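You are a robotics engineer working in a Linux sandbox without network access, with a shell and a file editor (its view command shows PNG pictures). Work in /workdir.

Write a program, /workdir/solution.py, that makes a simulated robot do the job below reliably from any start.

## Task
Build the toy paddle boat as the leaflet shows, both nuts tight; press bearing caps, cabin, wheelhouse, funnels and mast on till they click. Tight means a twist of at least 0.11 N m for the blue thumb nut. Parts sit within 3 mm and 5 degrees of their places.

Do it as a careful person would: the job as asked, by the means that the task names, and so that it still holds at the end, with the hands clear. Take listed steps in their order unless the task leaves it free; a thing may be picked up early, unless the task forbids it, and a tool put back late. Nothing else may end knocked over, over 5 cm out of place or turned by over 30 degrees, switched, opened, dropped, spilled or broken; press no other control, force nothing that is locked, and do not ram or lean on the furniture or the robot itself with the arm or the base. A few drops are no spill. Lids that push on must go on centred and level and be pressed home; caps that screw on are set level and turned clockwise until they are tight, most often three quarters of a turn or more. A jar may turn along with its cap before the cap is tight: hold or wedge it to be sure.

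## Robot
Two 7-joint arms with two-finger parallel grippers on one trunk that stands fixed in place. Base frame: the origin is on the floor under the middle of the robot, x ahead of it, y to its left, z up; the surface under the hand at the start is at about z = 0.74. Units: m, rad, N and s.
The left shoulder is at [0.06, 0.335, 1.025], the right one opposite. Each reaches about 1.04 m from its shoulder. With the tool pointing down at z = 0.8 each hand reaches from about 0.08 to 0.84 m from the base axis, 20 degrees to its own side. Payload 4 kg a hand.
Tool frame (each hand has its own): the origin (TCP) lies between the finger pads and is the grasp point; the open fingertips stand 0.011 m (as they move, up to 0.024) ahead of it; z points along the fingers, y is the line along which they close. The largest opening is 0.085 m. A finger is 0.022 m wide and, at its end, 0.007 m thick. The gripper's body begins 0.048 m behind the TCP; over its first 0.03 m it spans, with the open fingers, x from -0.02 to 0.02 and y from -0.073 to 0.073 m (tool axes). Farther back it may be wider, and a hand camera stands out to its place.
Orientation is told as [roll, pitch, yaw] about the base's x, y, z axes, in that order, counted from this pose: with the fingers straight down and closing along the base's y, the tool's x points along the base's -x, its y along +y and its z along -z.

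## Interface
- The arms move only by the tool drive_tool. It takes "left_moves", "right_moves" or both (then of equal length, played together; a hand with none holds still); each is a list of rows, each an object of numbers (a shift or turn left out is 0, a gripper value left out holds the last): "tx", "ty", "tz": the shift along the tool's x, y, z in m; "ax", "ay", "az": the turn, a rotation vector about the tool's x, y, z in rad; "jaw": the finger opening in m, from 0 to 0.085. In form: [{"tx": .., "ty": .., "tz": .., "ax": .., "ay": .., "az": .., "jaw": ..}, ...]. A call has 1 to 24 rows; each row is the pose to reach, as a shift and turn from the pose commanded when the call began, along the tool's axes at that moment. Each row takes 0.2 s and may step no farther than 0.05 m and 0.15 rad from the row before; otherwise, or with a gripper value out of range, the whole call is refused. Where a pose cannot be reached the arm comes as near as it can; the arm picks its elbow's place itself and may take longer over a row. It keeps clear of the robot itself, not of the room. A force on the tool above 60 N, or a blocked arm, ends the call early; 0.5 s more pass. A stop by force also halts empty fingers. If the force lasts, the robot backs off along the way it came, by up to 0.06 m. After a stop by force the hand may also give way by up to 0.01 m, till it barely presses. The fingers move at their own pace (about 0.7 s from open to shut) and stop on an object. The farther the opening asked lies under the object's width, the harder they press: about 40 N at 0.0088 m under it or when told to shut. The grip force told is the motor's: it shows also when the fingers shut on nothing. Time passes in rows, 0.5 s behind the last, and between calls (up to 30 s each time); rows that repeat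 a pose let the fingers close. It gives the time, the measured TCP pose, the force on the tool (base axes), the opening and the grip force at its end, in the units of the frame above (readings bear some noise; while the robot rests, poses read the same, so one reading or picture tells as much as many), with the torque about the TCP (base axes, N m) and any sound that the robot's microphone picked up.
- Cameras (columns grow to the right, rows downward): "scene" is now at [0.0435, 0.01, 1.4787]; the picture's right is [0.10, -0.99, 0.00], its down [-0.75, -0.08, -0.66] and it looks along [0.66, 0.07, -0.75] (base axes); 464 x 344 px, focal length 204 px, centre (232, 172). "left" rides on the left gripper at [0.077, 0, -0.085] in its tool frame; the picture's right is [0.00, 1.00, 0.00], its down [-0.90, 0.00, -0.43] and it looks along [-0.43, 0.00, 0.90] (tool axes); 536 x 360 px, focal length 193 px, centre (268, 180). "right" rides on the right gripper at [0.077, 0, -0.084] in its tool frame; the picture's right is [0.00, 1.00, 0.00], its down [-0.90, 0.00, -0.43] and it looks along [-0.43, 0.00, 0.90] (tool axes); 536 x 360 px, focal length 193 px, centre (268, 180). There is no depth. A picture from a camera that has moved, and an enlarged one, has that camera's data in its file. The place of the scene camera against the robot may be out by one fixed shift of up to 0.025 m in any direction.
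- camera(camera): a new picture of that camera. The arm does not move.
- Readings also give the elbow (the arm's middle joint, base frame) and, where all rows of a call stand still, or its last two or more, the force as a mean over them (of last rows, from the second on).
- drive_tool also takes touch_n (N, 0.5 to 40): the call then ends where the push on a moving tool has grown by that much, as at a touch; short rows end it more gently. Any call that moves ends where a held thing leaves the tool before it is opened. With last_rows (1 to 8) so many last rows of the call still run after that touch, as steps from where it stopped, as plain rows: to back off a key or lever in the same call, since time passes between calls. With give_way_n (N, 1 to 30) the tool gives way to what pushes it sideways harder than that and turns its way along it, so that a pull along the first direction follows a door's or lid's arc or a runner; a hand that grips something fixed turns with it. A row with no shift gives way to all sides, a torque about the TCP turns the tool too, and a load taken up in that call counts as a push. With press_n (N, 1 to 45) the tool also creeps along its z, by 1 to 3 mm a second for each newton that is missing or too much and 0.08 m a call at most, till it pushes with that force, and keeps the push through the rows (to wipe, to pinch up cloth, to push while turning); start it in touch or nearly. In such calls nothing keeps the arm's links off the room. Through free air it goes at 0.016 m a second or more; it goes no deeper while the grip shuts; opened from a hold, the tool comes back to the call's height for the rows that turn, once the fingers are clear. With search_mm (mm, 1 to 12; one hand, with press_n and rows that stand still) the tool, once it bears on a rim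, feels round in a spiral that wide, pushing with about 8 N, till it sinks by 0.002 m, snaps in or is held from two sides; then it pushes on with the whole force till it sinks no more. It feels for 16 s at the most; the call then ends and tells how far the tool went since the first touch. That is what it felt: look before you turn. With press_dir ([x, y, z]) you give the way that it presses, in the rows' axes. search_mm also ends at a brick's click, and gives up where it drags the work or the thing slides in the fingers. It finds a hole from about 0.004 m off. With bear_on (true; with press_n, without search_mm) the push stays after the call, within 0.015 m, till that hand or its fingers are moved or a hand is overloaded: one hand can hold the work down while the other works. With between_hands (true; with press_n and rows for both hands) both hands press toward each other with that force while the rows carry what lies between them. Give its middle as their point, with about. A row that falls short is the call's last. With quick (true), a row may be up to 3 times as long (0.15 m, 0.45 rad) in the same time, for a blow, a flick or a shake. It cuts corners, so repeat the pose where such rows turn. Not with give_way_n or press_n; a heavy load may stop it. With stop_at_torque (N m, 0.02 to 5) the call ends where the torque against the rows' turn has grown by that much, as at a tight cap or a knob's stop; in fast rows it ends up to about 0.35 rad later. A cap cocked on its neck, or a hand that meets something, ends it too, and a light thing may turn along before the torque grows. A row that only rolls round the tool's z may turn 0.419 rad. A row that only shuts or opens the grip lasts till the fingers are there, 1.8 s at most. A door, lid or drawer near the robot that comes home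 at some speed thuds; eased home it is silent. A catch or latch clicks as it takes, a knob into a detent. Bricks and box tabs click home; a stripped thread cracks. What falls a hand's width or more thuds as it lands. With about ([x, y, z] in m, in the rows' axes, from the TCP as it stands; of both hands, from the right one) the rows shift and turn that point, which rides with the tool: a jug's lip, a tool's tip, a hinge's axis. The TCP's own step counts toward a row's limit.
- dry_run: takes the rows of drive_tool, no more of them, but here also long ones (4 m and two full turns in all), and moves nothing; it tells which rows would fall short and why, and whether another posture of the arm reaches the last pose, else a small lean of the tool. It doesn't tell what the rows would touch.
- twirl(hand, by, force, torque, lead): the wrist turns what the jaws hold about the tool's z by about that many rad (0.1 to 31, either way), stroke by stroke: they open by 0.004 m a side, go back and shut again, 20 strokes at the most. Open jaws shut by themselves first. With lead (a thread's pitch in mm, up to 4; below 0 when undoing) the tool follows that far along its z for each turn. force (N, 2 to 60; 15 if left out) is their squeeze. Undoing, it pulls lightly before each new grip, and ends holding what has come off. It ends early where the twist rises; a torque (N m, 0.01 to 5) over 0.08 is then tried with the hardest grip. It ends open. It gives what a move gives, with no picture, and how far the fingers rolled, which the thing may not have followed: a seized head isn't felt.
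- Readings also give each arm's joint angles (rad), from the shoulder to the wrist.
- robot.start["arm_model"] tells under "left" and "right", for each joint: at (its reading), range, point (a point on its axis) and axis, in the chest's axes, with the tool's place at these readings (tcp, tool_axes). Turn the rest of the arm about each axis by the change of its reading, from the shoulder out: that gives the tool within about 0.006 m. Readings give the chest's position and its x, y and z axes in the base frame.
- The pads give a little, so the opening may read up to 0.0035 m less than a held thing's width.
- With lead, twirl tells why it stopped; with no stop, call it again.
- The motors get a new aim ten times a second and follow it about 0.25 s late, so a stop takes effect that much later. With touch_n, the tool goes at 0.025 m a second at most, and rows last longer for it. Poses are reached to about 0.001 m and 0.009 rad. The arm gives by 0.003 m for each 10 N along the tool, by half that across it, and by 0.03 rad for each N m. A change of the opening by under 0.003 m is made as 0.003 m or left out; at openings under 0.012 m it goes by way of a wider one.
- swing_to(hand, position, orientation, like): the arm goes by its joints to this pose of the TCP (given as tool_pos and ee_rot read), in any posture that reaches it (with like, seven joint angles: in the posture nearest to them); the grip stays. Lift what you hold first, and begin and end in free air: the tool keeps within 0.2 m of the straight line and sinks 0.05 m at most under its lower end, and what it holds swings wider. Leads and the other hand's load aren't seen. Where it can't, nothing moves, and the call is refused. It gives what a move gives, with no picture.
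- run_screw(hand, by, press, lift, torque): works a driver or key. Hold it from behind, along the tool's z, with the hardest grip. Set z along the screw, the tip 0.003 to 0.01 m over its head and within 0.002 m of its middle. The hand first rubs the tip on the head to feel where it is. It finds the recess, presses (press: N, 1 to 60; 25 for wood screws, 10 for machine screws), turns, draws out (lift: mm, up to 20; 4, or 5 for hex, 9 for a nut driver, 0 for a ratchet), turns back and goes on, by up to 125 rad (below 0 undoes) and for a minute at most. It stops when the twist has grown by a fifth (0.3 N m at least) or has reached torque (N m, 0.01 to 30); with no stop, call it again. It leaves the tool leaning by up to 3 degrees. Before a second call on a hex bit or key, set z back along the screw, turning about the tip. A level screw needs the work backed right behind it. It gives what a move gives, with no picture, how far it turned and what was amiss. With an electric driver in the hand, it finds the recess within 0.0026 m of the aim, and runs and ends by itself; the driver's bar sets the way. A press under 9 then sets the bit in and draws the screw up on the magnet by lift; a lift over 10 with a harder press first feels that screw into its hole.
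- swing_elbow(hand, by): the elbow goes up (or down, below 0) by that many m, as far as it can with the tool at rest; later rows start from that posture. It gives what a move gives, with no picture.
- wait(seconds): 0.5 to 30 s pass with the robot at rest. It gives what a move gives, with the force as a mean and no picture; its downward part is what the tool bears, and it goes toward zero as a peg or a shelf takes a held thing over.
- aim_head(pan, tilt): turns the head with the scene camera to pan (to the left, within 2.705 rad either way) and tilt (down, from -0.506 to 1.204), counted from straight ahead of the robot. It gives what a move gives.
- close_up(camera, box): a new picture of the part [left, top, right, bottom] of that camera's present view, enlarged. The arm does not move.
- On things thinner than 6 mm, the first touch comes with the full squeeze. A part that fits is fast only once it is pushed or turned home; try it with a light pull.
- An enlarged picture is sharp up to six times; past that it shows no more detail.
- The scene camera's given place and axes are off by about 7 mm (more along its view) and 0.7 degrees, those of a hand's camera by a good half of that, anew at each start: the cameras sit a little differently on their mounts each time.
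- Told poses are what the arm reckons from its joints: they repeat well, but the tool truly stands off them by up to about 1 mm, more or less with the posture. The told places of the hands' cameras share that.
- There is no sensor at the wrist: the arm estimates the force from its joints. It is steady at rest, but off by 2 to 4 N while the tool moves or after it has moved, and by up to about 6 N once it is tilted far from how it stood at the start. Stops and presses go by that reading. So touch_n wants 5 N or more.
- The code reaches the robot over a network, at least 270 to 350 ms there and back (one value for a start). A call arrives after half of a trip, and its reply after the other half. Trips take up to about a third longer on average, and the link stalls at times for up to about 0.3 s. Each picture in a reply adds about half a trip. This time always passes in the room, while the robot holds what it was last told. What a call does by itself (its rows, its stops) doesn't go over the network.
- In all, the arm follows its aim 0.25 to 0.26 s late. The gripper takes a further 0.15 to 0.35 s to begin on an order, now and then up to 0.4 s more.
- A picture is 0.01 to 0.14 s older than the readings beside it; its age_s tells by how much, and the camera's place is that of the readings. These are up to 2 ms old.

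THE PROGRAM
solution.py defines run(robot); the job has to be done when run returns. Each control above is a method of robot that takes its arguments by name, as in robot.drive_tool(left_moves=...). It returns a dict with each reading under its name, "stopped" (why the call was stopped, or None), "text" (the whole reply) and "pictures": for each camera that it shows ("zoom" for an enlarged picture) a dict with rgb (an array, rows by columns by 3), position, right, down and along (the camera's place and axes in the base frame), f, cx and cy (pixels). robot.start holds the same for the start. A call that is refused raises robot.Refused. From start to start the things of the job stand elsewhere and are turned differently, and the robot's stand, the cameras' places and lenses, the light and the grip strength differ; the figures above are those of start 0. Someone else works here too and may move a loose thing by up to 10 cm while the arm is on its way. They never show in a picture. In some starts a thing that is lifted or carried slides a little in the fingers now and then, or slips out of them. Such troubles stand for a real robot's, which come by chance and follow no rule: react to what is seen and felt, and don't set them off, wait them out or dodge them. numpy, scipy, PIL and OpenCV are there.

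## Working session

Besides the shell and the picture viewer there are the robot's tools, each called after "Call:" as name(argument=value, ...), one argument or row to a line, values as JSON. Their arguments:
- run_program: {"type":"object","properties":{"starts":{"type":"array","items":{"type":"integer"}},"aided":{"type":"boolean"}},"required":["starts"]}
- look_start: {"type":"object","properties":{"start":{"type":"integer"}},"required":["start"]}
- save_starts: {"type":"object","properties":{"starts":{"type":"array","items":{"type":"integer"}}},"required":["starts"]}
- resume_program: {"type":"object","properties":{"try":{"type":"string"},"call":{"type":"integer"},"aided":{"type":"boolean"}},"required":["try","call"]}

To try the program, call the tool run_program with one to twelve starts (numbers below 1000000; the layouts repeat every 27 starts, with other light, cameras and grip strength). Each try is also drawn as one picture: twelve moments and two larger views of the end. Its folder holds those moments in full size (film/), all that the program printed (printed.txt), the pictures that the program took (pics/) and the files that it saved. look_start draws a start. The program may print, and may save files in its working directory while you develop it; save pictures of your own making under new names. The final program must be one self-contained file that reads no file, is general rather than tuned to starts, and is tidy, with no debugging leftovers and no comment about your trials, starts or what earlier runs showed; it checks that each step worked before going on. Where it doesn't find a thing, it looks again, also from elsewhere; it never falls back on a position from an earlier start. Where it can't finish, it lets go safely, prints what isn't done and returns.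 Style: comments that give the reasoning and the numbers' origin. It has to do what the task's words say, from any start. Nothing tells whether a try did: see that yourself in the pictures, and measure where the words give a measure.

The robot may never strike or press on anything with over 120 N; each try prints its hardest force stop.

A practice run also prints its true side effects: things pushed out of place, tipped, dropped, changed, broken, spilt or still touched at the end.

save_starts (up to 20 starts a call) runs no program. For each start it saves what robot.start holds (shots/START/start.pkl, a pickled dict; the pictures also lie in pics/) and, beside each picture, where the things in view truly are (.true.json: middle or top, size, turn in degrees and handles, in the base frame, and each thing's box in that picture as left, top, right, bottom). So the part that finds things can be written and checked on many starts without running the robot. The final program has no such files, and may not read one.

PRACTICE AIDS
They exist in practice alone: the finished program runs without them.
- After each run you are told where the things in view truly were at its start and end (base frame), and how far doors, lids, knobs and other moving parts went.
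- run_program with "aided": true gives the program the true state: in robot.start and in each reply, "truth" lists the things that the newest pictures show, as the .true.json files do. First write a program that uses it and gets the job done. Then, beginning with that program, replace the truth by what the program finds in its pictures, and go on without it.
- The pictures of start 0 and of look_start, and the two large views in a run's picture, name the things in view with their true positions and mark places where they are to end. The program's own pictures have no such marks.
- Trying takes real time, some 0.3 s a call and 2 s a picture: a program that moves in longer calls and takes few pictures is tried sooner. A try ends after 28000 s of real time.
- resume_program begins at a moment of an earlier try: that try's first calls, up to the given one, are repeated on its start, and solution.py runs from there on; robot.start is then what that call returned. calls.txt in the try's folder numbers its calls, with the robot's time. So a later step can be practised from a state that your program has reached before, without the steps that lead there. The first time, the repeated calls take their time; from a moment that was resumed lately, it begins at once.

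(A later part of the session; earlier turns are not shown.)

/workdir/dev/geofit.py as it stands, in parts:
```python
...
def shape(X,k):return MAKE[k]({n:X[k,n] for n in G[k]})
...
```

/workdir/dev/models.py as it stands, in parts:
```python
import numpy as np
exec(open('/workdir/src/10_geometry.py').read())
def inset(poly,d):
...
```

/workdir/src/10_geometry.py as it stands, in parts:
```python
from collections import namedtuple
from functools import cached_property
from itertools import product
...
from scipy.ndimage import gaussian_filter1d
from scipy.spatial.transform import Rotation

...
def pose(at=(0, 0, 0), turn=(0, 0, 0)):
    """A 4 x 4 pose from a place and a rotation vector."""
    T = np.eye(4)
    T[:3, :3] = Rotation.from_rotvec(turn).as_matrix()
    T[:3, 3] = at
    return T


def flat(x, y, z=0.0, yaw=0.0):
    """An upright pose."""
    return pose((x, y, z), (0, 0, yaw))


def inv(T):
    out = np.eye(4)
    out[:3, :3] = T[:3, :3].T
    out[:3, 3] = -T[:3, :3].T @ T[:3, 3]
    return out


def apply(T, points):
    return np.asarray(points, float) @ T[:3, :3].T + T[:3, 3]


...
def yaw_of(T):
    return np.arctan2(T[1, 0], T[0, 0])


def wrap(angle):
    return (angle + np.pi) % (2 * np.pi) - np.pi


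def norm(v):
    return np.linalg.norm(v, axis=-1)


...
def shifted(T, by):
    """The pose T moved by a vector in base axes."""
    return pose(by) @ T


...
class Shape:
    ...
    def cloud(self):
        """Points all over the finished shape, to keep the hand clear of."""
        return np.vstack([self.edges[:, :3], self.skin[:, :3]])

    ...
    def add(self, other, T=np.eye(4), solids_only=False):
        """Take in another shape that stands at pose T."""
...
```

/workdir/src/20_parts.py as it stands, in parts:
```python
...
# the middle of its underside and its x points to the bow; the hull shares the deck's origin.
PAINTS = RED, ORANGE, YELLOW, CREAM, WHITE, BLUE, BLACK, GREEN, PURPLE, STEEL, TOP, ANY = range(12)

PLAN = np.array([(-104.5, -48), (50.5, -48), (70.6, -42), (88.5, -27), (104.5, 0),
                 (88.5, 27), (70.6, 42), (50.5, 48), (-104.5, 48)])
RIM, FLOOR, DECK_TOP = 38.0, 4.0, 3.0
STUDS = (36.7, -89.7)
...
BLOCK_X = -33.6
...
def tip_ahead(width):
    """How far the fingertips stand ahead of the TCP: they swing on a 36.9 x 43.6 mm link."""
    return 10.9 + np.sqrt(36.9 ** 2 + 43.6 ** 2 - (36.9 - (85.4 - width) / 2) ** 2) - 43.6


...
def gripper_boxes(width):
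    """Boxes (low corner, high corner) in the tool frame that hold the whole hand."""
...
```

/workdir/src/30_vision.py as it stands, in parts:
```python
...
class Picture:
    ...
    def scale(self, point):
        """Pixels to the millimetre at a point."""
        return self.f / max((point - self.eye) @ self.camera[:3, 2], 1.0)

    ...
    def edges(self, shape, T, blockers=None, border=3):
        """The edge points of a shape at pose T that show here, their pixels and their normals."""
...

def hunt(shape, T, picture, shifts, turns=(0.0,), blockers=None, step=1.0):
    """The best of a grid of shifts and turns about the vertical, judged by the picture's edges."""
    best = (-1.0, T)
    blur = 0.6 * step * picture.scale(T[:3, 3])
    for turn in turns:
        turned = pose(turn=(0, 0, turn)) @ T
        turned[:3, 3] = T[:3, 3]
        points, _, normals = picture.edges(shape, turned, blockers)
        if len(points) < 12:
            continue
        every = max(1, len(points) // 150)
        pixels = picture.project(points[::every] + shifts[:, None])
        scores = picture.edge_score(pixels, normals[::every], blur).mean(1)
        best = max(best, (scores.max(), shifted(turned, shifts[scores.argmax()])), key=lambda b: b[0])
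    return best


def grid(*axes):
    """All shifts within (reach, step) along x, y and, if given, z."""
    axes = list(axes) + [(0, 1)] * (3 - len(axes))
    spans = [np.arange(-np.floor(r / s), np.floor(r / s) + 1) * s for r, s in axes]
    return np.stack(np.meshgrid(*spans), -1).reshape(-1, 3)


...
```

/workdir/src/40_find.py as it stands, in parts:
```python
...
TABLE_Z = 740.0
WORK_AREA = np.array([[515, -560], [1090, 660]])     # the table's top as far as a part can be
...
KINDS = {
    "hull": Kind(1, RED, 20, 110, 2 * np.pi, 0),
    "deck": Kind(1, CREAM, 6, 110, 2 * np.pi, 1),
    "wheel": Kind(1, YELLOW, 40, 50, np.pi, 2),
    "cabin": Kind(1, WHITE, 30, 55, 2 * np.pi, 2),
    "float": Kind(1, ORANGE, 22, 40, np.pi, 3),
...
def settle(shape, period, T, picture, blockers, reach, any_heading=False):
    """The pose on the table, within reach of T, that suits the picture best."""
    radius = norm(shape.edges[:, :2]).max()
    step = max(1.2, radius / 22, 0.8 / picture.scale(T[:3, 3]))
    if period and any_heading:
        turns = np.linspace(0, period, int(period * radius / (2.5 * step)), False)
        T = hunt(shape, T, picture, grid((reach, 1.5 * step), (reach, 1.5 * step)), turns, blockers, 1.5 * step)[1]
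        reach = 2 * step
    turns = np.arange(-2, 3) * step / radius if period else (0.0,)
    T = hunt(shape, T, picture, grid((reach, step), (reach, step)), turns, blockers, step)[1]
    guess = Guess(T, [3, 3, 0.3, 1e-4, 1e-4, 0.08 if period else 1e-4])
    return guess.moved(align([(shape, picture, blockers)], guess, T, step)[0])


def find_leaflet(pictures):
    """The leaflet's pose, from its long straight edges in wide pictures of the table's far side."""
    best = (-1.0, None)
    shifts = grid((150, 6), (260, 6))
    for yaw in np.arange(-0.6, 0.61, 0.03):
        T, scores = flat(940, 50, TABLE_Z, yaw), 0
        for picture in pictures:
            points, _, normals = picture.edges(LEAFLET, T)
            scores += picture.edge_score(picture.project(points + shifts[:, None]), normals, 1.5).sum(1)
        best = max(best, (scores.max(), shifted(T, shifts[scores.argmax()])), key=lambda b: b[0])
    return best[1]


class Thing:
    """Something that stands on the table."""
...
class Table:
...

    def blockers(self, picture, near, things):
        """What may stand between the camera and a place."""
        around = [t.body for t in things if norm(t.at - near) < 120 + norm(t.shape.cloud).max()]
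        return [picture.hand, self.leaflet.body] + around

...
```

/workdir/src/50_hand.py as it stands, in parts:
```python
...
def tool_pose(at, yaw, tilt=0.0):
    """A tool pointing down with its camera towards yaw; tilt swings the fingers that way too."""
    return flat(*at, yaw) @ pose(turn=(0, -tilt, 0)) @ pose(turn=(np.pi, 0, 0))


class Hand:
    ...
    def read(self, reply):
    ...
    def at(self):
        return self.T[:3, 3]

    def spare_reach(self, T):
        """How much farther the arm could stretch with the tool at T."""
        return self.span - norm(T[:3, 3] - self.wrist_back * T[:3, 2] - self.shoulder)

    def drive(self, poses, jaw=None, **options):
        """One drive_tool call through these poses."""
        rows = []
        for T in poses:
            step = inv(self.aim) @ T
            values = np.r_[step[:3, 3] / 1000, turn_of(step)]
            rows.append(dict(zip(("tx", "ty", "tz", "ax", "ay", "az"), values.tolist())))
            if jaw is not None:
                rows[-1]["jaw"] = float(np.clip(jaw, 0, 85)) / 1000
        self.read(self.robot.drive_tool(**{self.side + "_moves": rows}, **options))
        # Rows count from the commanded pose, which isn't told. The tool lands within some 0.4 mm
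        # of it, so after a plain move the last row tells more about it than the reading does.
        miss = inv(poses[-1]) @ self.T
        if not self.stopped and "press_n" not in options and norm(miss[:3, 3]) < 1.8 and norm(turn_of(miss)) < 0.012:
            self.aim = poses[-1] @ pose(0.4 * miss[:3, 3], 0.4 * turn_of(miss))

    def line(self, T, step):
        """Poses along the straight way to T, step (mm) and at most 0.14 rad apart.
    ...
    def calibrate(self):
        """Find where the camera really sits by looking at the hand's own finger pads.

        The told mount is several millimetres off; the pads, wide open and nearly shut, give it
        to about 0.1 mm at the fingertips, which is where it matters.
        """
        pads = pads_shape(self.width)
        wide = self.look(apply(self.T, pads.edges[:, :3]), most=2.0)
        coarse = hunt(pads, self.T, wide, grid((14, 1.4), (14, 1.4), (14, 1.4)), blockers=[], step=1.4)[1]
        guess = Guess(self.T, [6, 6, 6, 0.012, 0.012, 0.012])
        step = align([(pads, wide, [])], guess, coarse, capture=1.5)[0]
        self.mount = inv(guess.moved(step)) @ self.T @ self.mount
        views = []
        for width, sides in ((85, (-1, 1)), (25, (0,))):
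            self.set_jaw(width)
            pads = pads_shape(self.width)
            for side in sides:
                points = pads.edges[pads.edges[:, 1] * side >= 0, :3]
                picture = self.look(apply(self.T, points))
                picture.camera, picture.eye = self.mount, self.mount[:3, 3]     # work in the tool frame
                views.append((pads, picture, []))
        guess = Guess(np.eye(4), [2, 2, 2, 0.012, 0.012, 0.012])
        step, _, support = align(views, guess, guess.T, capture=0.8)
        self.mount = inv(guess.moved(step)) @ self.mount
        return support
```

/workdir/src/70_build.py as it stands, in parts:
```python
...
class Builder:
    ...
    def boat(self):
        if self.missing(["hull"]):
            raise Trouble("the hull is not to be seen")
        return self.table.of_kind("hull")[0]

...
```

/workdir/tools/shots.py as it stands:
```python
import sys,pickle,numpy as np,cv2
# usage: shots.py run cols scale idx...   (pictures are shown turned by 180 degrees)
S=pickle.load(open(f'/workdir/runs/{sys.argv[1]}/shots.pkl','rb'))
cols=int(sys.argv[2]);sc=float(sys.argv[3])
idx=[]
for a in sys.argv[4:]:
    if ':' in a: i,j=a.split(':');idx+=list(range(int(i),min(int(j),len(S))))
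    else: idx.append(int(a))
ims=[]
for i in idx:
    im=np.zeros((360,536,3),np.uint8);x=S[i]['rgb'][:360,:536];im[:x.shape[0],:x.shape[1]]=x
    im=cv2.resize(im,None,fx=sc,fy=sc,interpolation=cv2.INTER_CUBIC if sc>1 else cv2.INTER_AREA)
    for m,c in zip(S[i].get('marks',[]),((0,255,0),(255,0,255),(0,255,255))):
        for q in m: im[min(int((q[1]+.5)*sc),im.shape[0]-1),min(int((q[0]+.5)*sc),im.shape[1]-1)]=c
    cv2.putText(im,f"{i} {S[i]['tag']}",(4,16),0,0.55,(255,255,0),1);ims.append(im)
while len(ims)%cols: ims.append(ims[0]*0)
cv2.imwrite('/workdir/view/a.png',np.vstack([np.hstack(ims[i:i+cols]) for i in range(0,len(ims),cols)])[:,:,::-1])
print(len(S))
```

View /workdir/runs/018_start2/film.png

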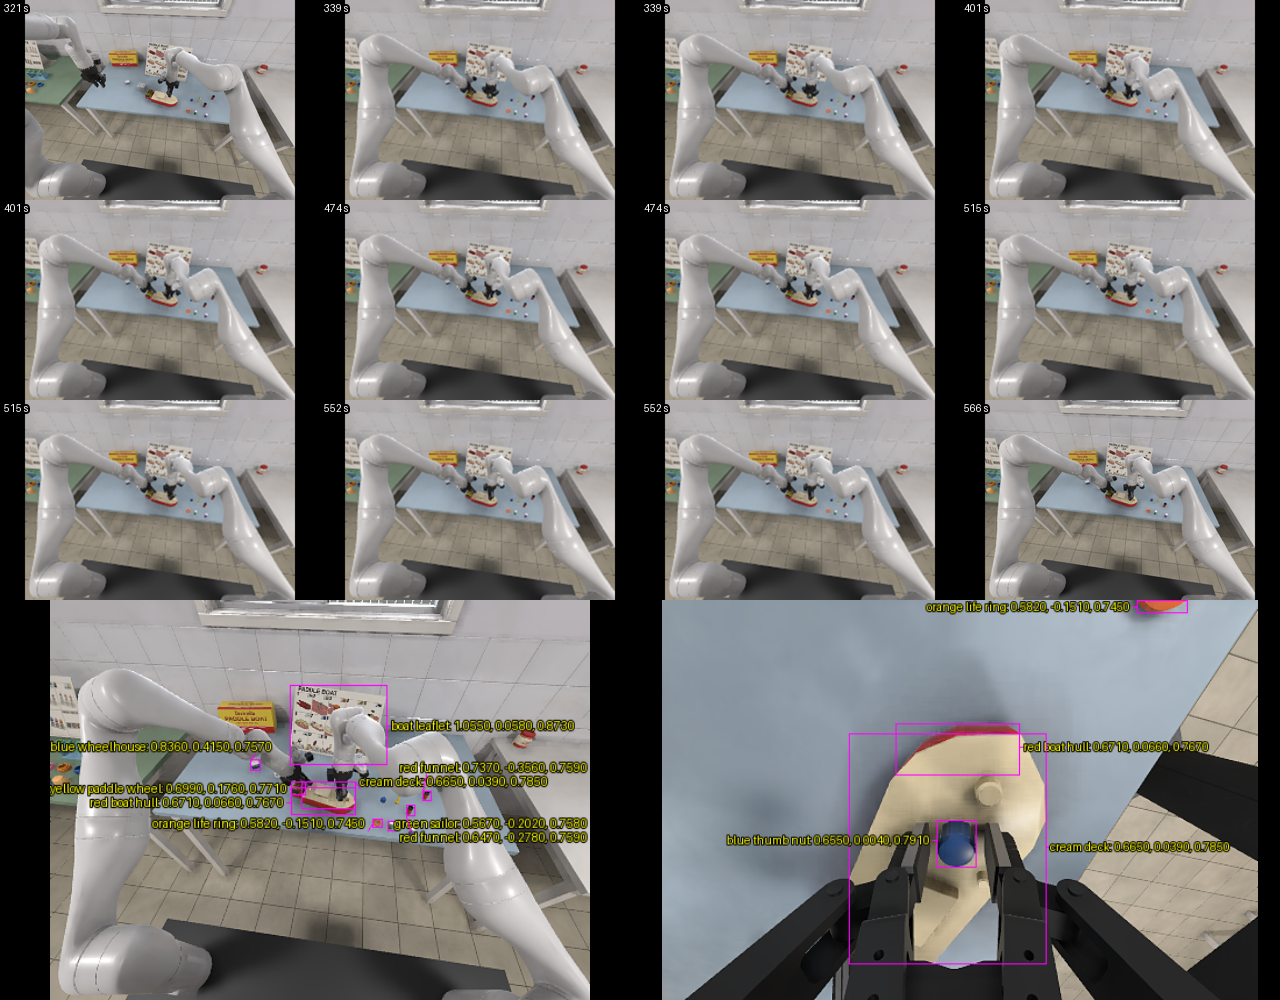

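```bash
cd /workdir && grep -n "heard\|snap" runs/016_start2/log.txt | cut -c1-250; sed -n 1,16p runs/016_start2/log.txt | cut -c1-220; cat runs/018_start2/printed.txt; python3 - <<'E'
import pickle
for n,kw,r in pickle.load(open('/workdir/runs/016_start2/calls.pkl','rb')):
    if 'heard' in r: print(r.keys(), r['heard']);break
E
python3 tools/shots.py 018_start2 2 1 0 2; ls runs/005_start0/pics | head -50
```

```text
11:  #128 l drive press_n=20 n=6 d=[0.0, 0.0, 0.0, 0.0] -> [730.6 168.5 804.3] F [-5.6, 2.3, 21.0] Tz -0.04 w 30.1 55.6  ['heard: snap']
43:  #149 l drive press_n=20 n=6 d=[0.0, 0.0, 0.0, 0.0] -> [656.7 184.9 804.3] F [-5.7, 1.4, 21.4] Tz -0.02 w 30.1 55.5  ['heard: snap']
  #121 r drive n=14 d=[111.8, -400.8, 184.1, 1795.6] jaw=0.0 -> [648.7 -27.6 837.1] F [1.5, -1.4, 1.0] Tz -0.1 w 0.0 41.7  
  #122 r drive n=3 d=[0.4, 0.0, 64.6, -0.4] -> [649.1 -29.6 773.1] F [2.3, 0.4, 0.9] Tz -0.07 w 0.0 42.6  
  #123 r drive touch_n=5 n=7 d=[-0.3, 0.3, 8.0, 0.4] -> [648.5 -28.9 767.1] F [1.1, -0.2, 2.4] Tz -0.08 w 0.0 46.0 stopped in row 7 (right hand): the force on the tool changed 
  #124 r drive press_n=18 bear_on=True n=6 d=[0.0, 0.0, 0.0, 0.0] -> [649.  -28.7 767. ] F [-3.4, -2.3, 19.1] Tz -0.13 w 0.0 46.4  
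  #125 l drive touch_n=5 n=9 d=[-2.0, -0.0, 10.3, 5.6] -> [730.2 168.1 805.5] F [-0.7, 0.7, 2.9] Tz -0.18 w 30.1 55.4 stopped in row 8 (left hand): the force on the tool changed  
depth [-0.45  0.4   0.92]
  #126 l drive press_n=8 n=6 d=[0.0, 0.0, 0.0, 0.0] -> [730.9 167.9 805.2] F [-2.6, 1.3, 8.8] Tz -0.19 w 30.1 56.6  
press 8 [0.25 0.2  0.62]
  #127 l drive press_n=14 n=6 d=[0.0, 0.0, 0.0, 0.0] -> [730.8 167.9 805.1] F [-2.6, 1.6, 14.5] Tz -0.2 w 30.1 56.2  
press 14 [0.15 0.2  0.52]
  #128 l drive press_n=20 n=6 d=[0.0, 0.0, 0.0, 0.0] -> [730.6 168.5 804.3] F [-5.6, 2.3, 21.0] Tz -0.04 w 30.1 55.6  ['heard: snap']
press 20 [-0.05  0.8  -0.28]
  #129 l drive press_n=2 n=6 d=[0.0, 0.0, 0.0, 0.0] -> [730.6 168.5 804.4] F [-0.6, 1.8, 0.3] Tz -0.04 w 30.1 56.6  
  #130 l drive n=3 d=[0.0, 0.0, 0.0, 0.0] jaw=0.035 -> [730.6 167.2 805.8] F [-0.8, 0.6, 2.7] Tz 0.03 w 34.7 0.0  
  #131 l drive n=3 d=[7.5, 1.3, -45.8, 8.9] -> [730.7 166.7 852.3] F [-0.8, 0.8, 2.2] Tz -0.05 w 34.7 0.0  
plan cap left 4.0 29.8 41.8 tilt 0.0 yaw 0.219 -0.223
dict_keys(['stopped', 'text', 'time_s', 'left_tool_pos', 'left_ee_rot', 'left_contact_force', 'left_mean force', 'left_torque', 'left_width', 'left_grasp_force', 'left_joint angles', 'left_elbow', 'right_tool_pos', 'right_ee_rot', 'right_contact_force', 'right_mean force', 'right_still pressing with', 'right_torque', 'right_width', 'right_grasp_force', 'right_joint angles', 'right_elbow', "left joints allow a turn about the tool's z of", 'chest position', 'chest axes', 'head pan, tilt', 'heard']) snap
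7
000_left.json
000_left.png
000_right.json
000_right.png
000_scene.json
000_scene.png
005_left.json
005_left.png
```

View /workdir/view/a.png

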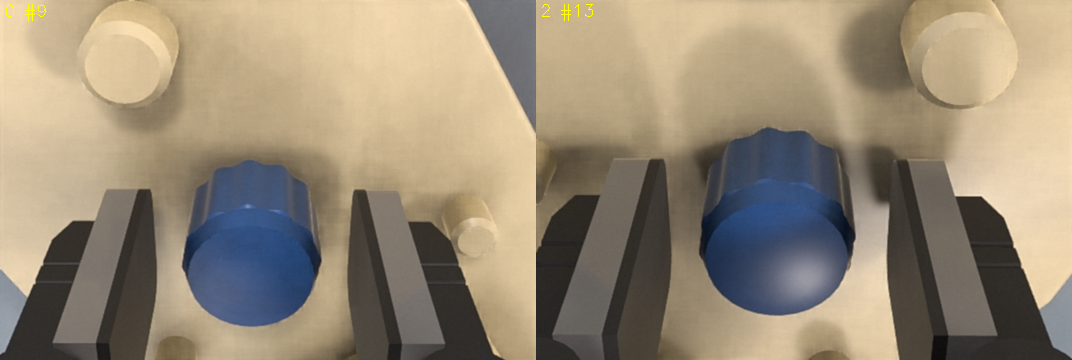

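```bash
cd /workdir && cp -r src /tmp/src_v1 && python3 - <<'E'
import re
def sub(f,a,b,n=1):
    s=open(f).read(); assert s.count(a)>=1,(f,a); open(f,'w').write(s.replace(a,b))
f='src/30_vision.py'
sub(f,'''def hunt(shape, T, picture, shifts, turns=(0.0,), blockers=None, step=1.0):
    """The best of a grid of shifts and turns about the vertical, judged by the picture's edges."""
    best = (-1.0, T)
    blur = 0.6 * step * picture.scale(T[:3, 3])
    for turn in turns:
        turned = pose(turn=(0, 0, turn)) @ T
        turned[:3, 3] = T[:3, 3]
        points, _, normals = picture.edges(shape, turned, blockers)
''','''def hunt(shape, poses, shifts, picture, blockers=None, step=1.0):
    """Of these poses, each moved by each shift, the one that suits the picture's edges best."""
    best = (-1.0, poses[0])
    blur = 0.6 * step * picture.scale(poses[0][:3, 3])
    for T in poses:
        points, _, normals = picture.edges(shape, T, blockers)
''')
sub(f,'''shifted(turned, shifts[scores.argmax()])), key=lambda b: b[0])
    return best
''','''shifted(T, shifts[scores.argmax()])), key=lambda b: b[0])
    return best[1]
''')
f='src/40_find.py'
sub(f,'''        turns = np.linspace(0, period, int(period * radius / (2.5 * step)), False)
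        T = hunt(shape, T, picture, grid((reach, 1.5 * step), (reach, 1.5 * step)), turns, blockers, 1.5 * step)[1]
        reach = 2 * step
    turns = np.arange(-2, 3) * step / radius if period else (0.0,)
    T = hunt(shape, T, picture, grid((reach, step), (reach, step)), turns, blockers, step)[1]
''','''        poses = [T @ flat(yaw=turn) for turn in np.linspace(0, period, int(period * radius / (2.5 * step)), False)]
        T = hunt(shape, poses, grid((reach, 1.5 * step), (reach, 1.5 * step)), picture, blockers, 1.5 * step)
        reach = 2 * step
    poses = [T @ flat(yaw=k * step / radius) for k in (range(-2, 3) if period else [0])]
    T = hunt(shape, poses, grid((reach, step), (reach, step)), picture, blockers, step)
''')
sub('src/10_geometry.py','def flat(x, y, z=0.0, yaw=0.0):','def flat(x=0.0, y=0.0, z=0.0, yaw=0.0):')
sub('src/50_hand.py','hunt(pads, self.T, wide, grid((14, 1.4), (14, 1.4), (14, 1.4)), blockers=[], step=1.4)[1]','hunt(pads, [self.T], grid((14, 1.4), (14, 1.4), (14, 1.4)), wide, [], 1.4)')
sub('src/20_parts.py','STEEL, TOP, ANY = range(12)','STEEL, ANY = range(11)')
E
cat > src/60_plan.py <<'E'


# ---------------------------------------------------------------- choosing a grip

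# width: between the pads; turns: headings of the tool against the part (0 and pi close across
# it); point: the point of the part that is held; low: how far over the part's underside the
# fingertips end; ahead: offsets of the pads towards the camera
Grip = namedtuple("Grip", "width turns point low ahead", defaults=[(0.0,)])
ROUND, ACROSS, ALONG = tuple(np.arange(24) * np.pi / 12), (0.0, np.pi), (np.pi / 2, -np.pi / 2)
GRIPS = {
    "hull": [Grip(2.9, ACROSS, (-45, y, 31), 24) for y in (-46.5, 46.5)],       # by a side wall
    "weight": [Grip(24.0, ROUND, (0, 0, 15), 9)],                               # over the 6 mm pocket
    "float": [Grip(35.7, ACROSS, (0, 0, 20), 12), Grip(41.8, ALONG, (0, 0, 21), 15)],
    "wheel": [Grip(48.4, ACROSS, (0, 0, 47), 41)],                              # over the arms' pegs
    "cap": [Grip(29.8, ALONG, (0, 0, 7), 2.5, (-4.5, 4.5))],                    # off-centre, to miss the wheel
    "deck": [Grip(61.9, ALONG, (BLOCK_X, 0, 9), 4.8), Grip(45.9, ACROSS, (BLOCK_X + 8, 0, 9), 4.8)],
    "nut": [Grip(21.6, ROUND, (0, 0, 9), 4)],
    "purple sailor": [Grip(17.4, ROUND, (0, 0, 8), 3)],
    "green sailor": [Grip(17.4, ROUND, (0, 0, 8), 3)],
    "ring": [Grip(34.0, ROUND, (0, 0, 5), 1.7)],
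    "cabin": [Grip(51.9, ACROSS, (0, 0, 22), 12), Grip(67.9, ALONG, (0, 0, 27), 21)],
    "wheelhouse": [Grip(37.9, ACROSS, (0, 0, 26), 17), Grip(31.9, ALONG, (1, 0, 26), 17)],      # by its roof
    "funnel": [Grip(20.8, ROUND, (0, 0, 34), 27)],                              # by its band
    "mast": [Grip(18.2, ROUND, (0, 0, 5), 1.7)],
}
DECKED_HULL_GRIPS = [Grip(45.9, ACROSS, (BLOCK_X, 0, RIM + 9), RIM + 4.8)]      # by the deck's block
TILTS = (0.0, 0.15, 0.3, 0.45, 0.6)
Plan = namedtuple("Plan", "cost hand thing grip opening take put")      # take, put: the tool against the part


def grip_pose(grip, turn, tilt=0.0, ahead=0.0):
    """The tool's pose in the part's frame."""
    # The pad's lowest point is on its 4.8 mm corner, 6.2 mm off its middle line.
    tips = 4.8 + (grip.point[2] - grip.low - 4.8 - 6.2 * abs(np.sin(tilt))) / np.cos(tilt)
    T = tool_pose(np.add(grip.point, (ahead * np.cos(turn), ahead * np.sin(turn), 0)), turn, tilt)
    return T @ pose((0, 0, tips - tip_ahead(grip.width)))


def clearance(T, width, points, most=10.0):
    """The gap between the hand at T and the nearest of these points."""
    q = apply(inv(T), points)
    boxes = gripper_boxes(width)
    q = q[((q > boxes[:, 0].min(0) - most) & (q < boxes[:, 1].max(0) + most)).all(1)].astype(np.float32)
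    for low, high in boxes.astype(np.float32):
        most = norm(np.maximum(np.maximum(low - q, q - high), 0)).min(initial=most)
    return most


def hand_points(T, width):
    """Points all through the hand at T, for the other hand to keep clear of."""
    share = grid((1, 0.5), (1, 0.5), (1, 0.5)) / 2 + 0.5
    return apply(T, np.vstack([low + share * (high - low) for low, high in gripper_boxes(width)]))


def strain(hand, T):
    """How awkward a pose is for an arm; infinite if it is out of its range."""
    spare = min(hand.spare_reach(T), hand.spare_reach(shifted(T, (0, 0, 70))))
    roll = abs(wrap(yaw_of(T) - hand.outward(T)))
    if spare < 8 or roll > 2.4:
        return np.inf
    return max(0, 60 - spare) / 12 + roll ** 2 / 2


def stance_cost(hand, T, width, points, leaflet):
    """What speaks against coming straight down to T with the jaws this far open."""
    cost = strain(hand, T)
    if np.isfinite(cost):
        tips = apply(T, [(x, 0, tip_ahead(width) - 1.5) for x in (-9, 9)])[:, 2].min() - 1.5
        points = points[points[:, 2] > tips - 1.0]
        gap = min(clearance(shifted(T, (0, 0, up)), width, points) for up in (0, 20))
        gap = min([gap] + [clearance(shifted(T, (0, 0, up)), width, leaflet, 20) - 8 for up in (0, 70)])
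        cost += np.inf if gap < 1.0 else 12 / gap
    return cost


def plan_move(hands, thing, goal, table, grips=None):
    """The easiest way for one hand to take a thing and set it at the goal pose, or None."""
    others = table.points(but=thing)
    ends = [(T, others[norm(others[:, :2] - T[:2, 3]) < 170]) for T in (thing.T, goal)]
    leaflet, period = table.leaflet.points, KINDS[thing.kind].period
    best = None
    for tilt, hand, (choice, grip) in product(TILTS, hands, enumerate(grips or GRIPS[thing.kind])):
        for ahead, (room, penalty) in product(grip.ahead, ((12, 0), (6, 3))):
            base = 6 * tilt + penalty + 0.5 * choice
            if best and base >= best.cost:
                continue
            holds = [grip_pose(grip, turn, tilt, ahead) for turn in grip.turns]
            take, put = (np.array([stance_cost(hand, T @ hold, grip.width + extra, points, leaflet) for hold in holds])
                         for (T, points), extra in zip(ends, (room, 5)))
            costs = base + take[:, None] + put
            if period > np.pi:      # only a part that looks the same when turned may be put down turned
                costs[~np.eye(len(holds), dtype=bool)] = np.inf
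            i, j = np.unravel_index(costs.argmin(), costs.shape)
            if costs[i, j] < (best.cost if best else np.inf):
                best = Plan(costs[i, j], hand, thing, grip, grip.width + room, holds[i], holds[j])
    return best


def plan_relay(hands, thing, goal, table):
    """A plan and a free place on the table from where one hand can finish, or None."""
    radius = norm(thing.shape.cloud[:, :2]).max()
    others = cKDTree(np.vstack([table.points(but=thing), table.leaflet.points])[:, :2])
    places = grid((100, 20), (360, 20)) + (WORK_AREA[0, 0] + 135 + radius, 0, TABLE_Z)
    places = places[others.query(places[:, :2])[0] > radius + 30]
    places = places[np.argsort(norm(places - (WORK_AREA[0, 0], 0, TABLE_Z)))]
    rest = copy(table)
    rest.things = [t for t in table.things if t is not thing]
    for place, turn in product(places[:60:12], (0, 0.8, -0.8, 1.6, -1.6) if KINDS[thing.kind].period else (0,)):
        T = flat(*place, yaw_of(thing.T) + turn)
        plan = plan_move(hands, Thing(thing.kind, thing.shape, T), goal, rest) and plan_move(hands, thing, T, table)
        if plan:
            return plan, T
    return None


def stud_reach(hands, T):
    """The reach that the left and the right arm have to spare straight over the stud on their side."""
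    studs = sorted(apply(T, [(x, 0, 70) for x in STUDS]), key=lambda p: -p[1])
    return np.array([hand.spare_reach(pose(stud, (np.pi, 0, 0))) for hand, stud in zip(hands, studs)])


def plan_berth(hands, boat, table):
    """Where to slide the boat, along a free way, so that its studs are in easy reach."""
    others = np.vstack([table.points(but=boat)[::7], table.leaflet.points])
    others = others[(norm(others[:, :2] - boat.at[:2]) < 380) & (others[:, 2] < TABLE_Z + 80)]
    low, high = boat.shape.cloud[:, :2].min(0), boat.shape.cloud[:, :2].max(0)

    def gap(T):
        q = apply(inv(T), others)[:, :2]
        return norm(np.maximum(np.maximum(low - q, q - high), 0)).min(initial=40)

    def cost(step):
        short = np.maximum(60 - stud_reach(hands, slid(step)), 0)
        return (short ** 2).sum() / 40 + 0.05 * norm(step[:2]) + 15 * abs(step[2])

    def slid(step):
        return shifted(boat.T, (step[0], step[1], 0)) @ flat(yaw=step[2])

    least, best = min(15, gap(boat.T) - 1), (np.inf, boat.T)
    for price, step in sorted(((cost(s), s) for s in grid((150, 10), (100, 10), (0.46, 0.15))), key=lambda c: c[0]):
        if price > best[0]:
            break
        gaps = [gap(slid(share * step)) for share in np.linspace(0.2, 1, 5)]
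        if min(gaps) > least and apply(slid(step), PLAN @ np.eye(2, 3))[:, 0].min() > WORK_AREA[0, 0] + 40:
            best = min(best, (price + 40 - gaps[-1], slid(step)), key=lambda b: b[0])
    return best[1]
E
python3 - <<'E'
def sub(f,a,b,n=1):
    s=open(f).read(); assert s.count(a)>=1,(f,a); open(f,'w').write(s.replace(a,b))
sub('/workdir/src/10_geometry.py','from functools import','from copy import copy\nfrom functools import')
sub('/workdir/src/10_geometry.py','from scipy.spatial.transform','from scipy.spatial import cKDTree\nfrom scipy.spatial.transform')
sub('/workdir/src/40_find.py','''    def blockers(self, picture, near''','''    def points(self, but=None):
        """Points all over the things, and one far off so that there always is one."""
        return np.vstack([t.points for t in self.things if t is not but] + [(0, 0, TABLE_Z)])

    def blockers(self, picture, near''')
sub('/workdir/src/50_hand.py','''    def drive(self''','''    def outward(self, T):
        """The heading from the shoulder to T: with the camera that way the last joint is mid-range."""
        return np.arctan2(*(T[:3, 3] - self.shoulder)[1::-1])

    def drive(self''')
E
python3 - <<'E'
import pickle
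for n,kw,r in pickle.load(open('/workdir/runs/018_start2/calls.pkl','rb'))[:9]:
    print(n,{k:v for k,v in r.items() if 'allow' in k or 'roll' in k or 'still' in k}, r['right_joint angles'][6], r['right_ee_rot'])
E
```

```text
drive_tool {"right joints allow a turn about the tool's z of": [4.189, -2.443]} 0.752 [-0.002, -0.002, -1.8]
drive_tool {"right joints allow a turn about the tool's z of": [2.443, -4.014]} -0.74 [-0.003, -0.002, 2.882]
drive_tool {"right joints allow a turn about the tool's z of": [2.443, -4.014]} -0.738 [-0.002, -0.002, 2.883]
drive_tool {"left joints allow a turn about the tool's z of": [3.142, -4.712]} -0.738 [-0.003, -0.002, 2.883]
drive_tool {"left joints allow a turn about the tool's z of": [3.142, -4.887]} -0.738 [-0.003, -0.002, 2.883]
drive_tool {"left joints allow a turn about the tool's z of": [3.142, -4.887]} -0.738 [-0.003, -0.002, 2.883]
drive_tool {'left_still pressing with': 22, "left joints allow a turn about the tool's z of": [3.142, -4.887]} -0.738 [-0.002, -0.002, 2.883]
twirl {'left_still pressing with': 22, 'fingers rolled': 14.661} -2.717 [-0.012, 0.0, 0.777]Traceback (most recent call last):
  File "<stdin>", line 3, in <module>
KeyError: 'right_joint angles'
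```

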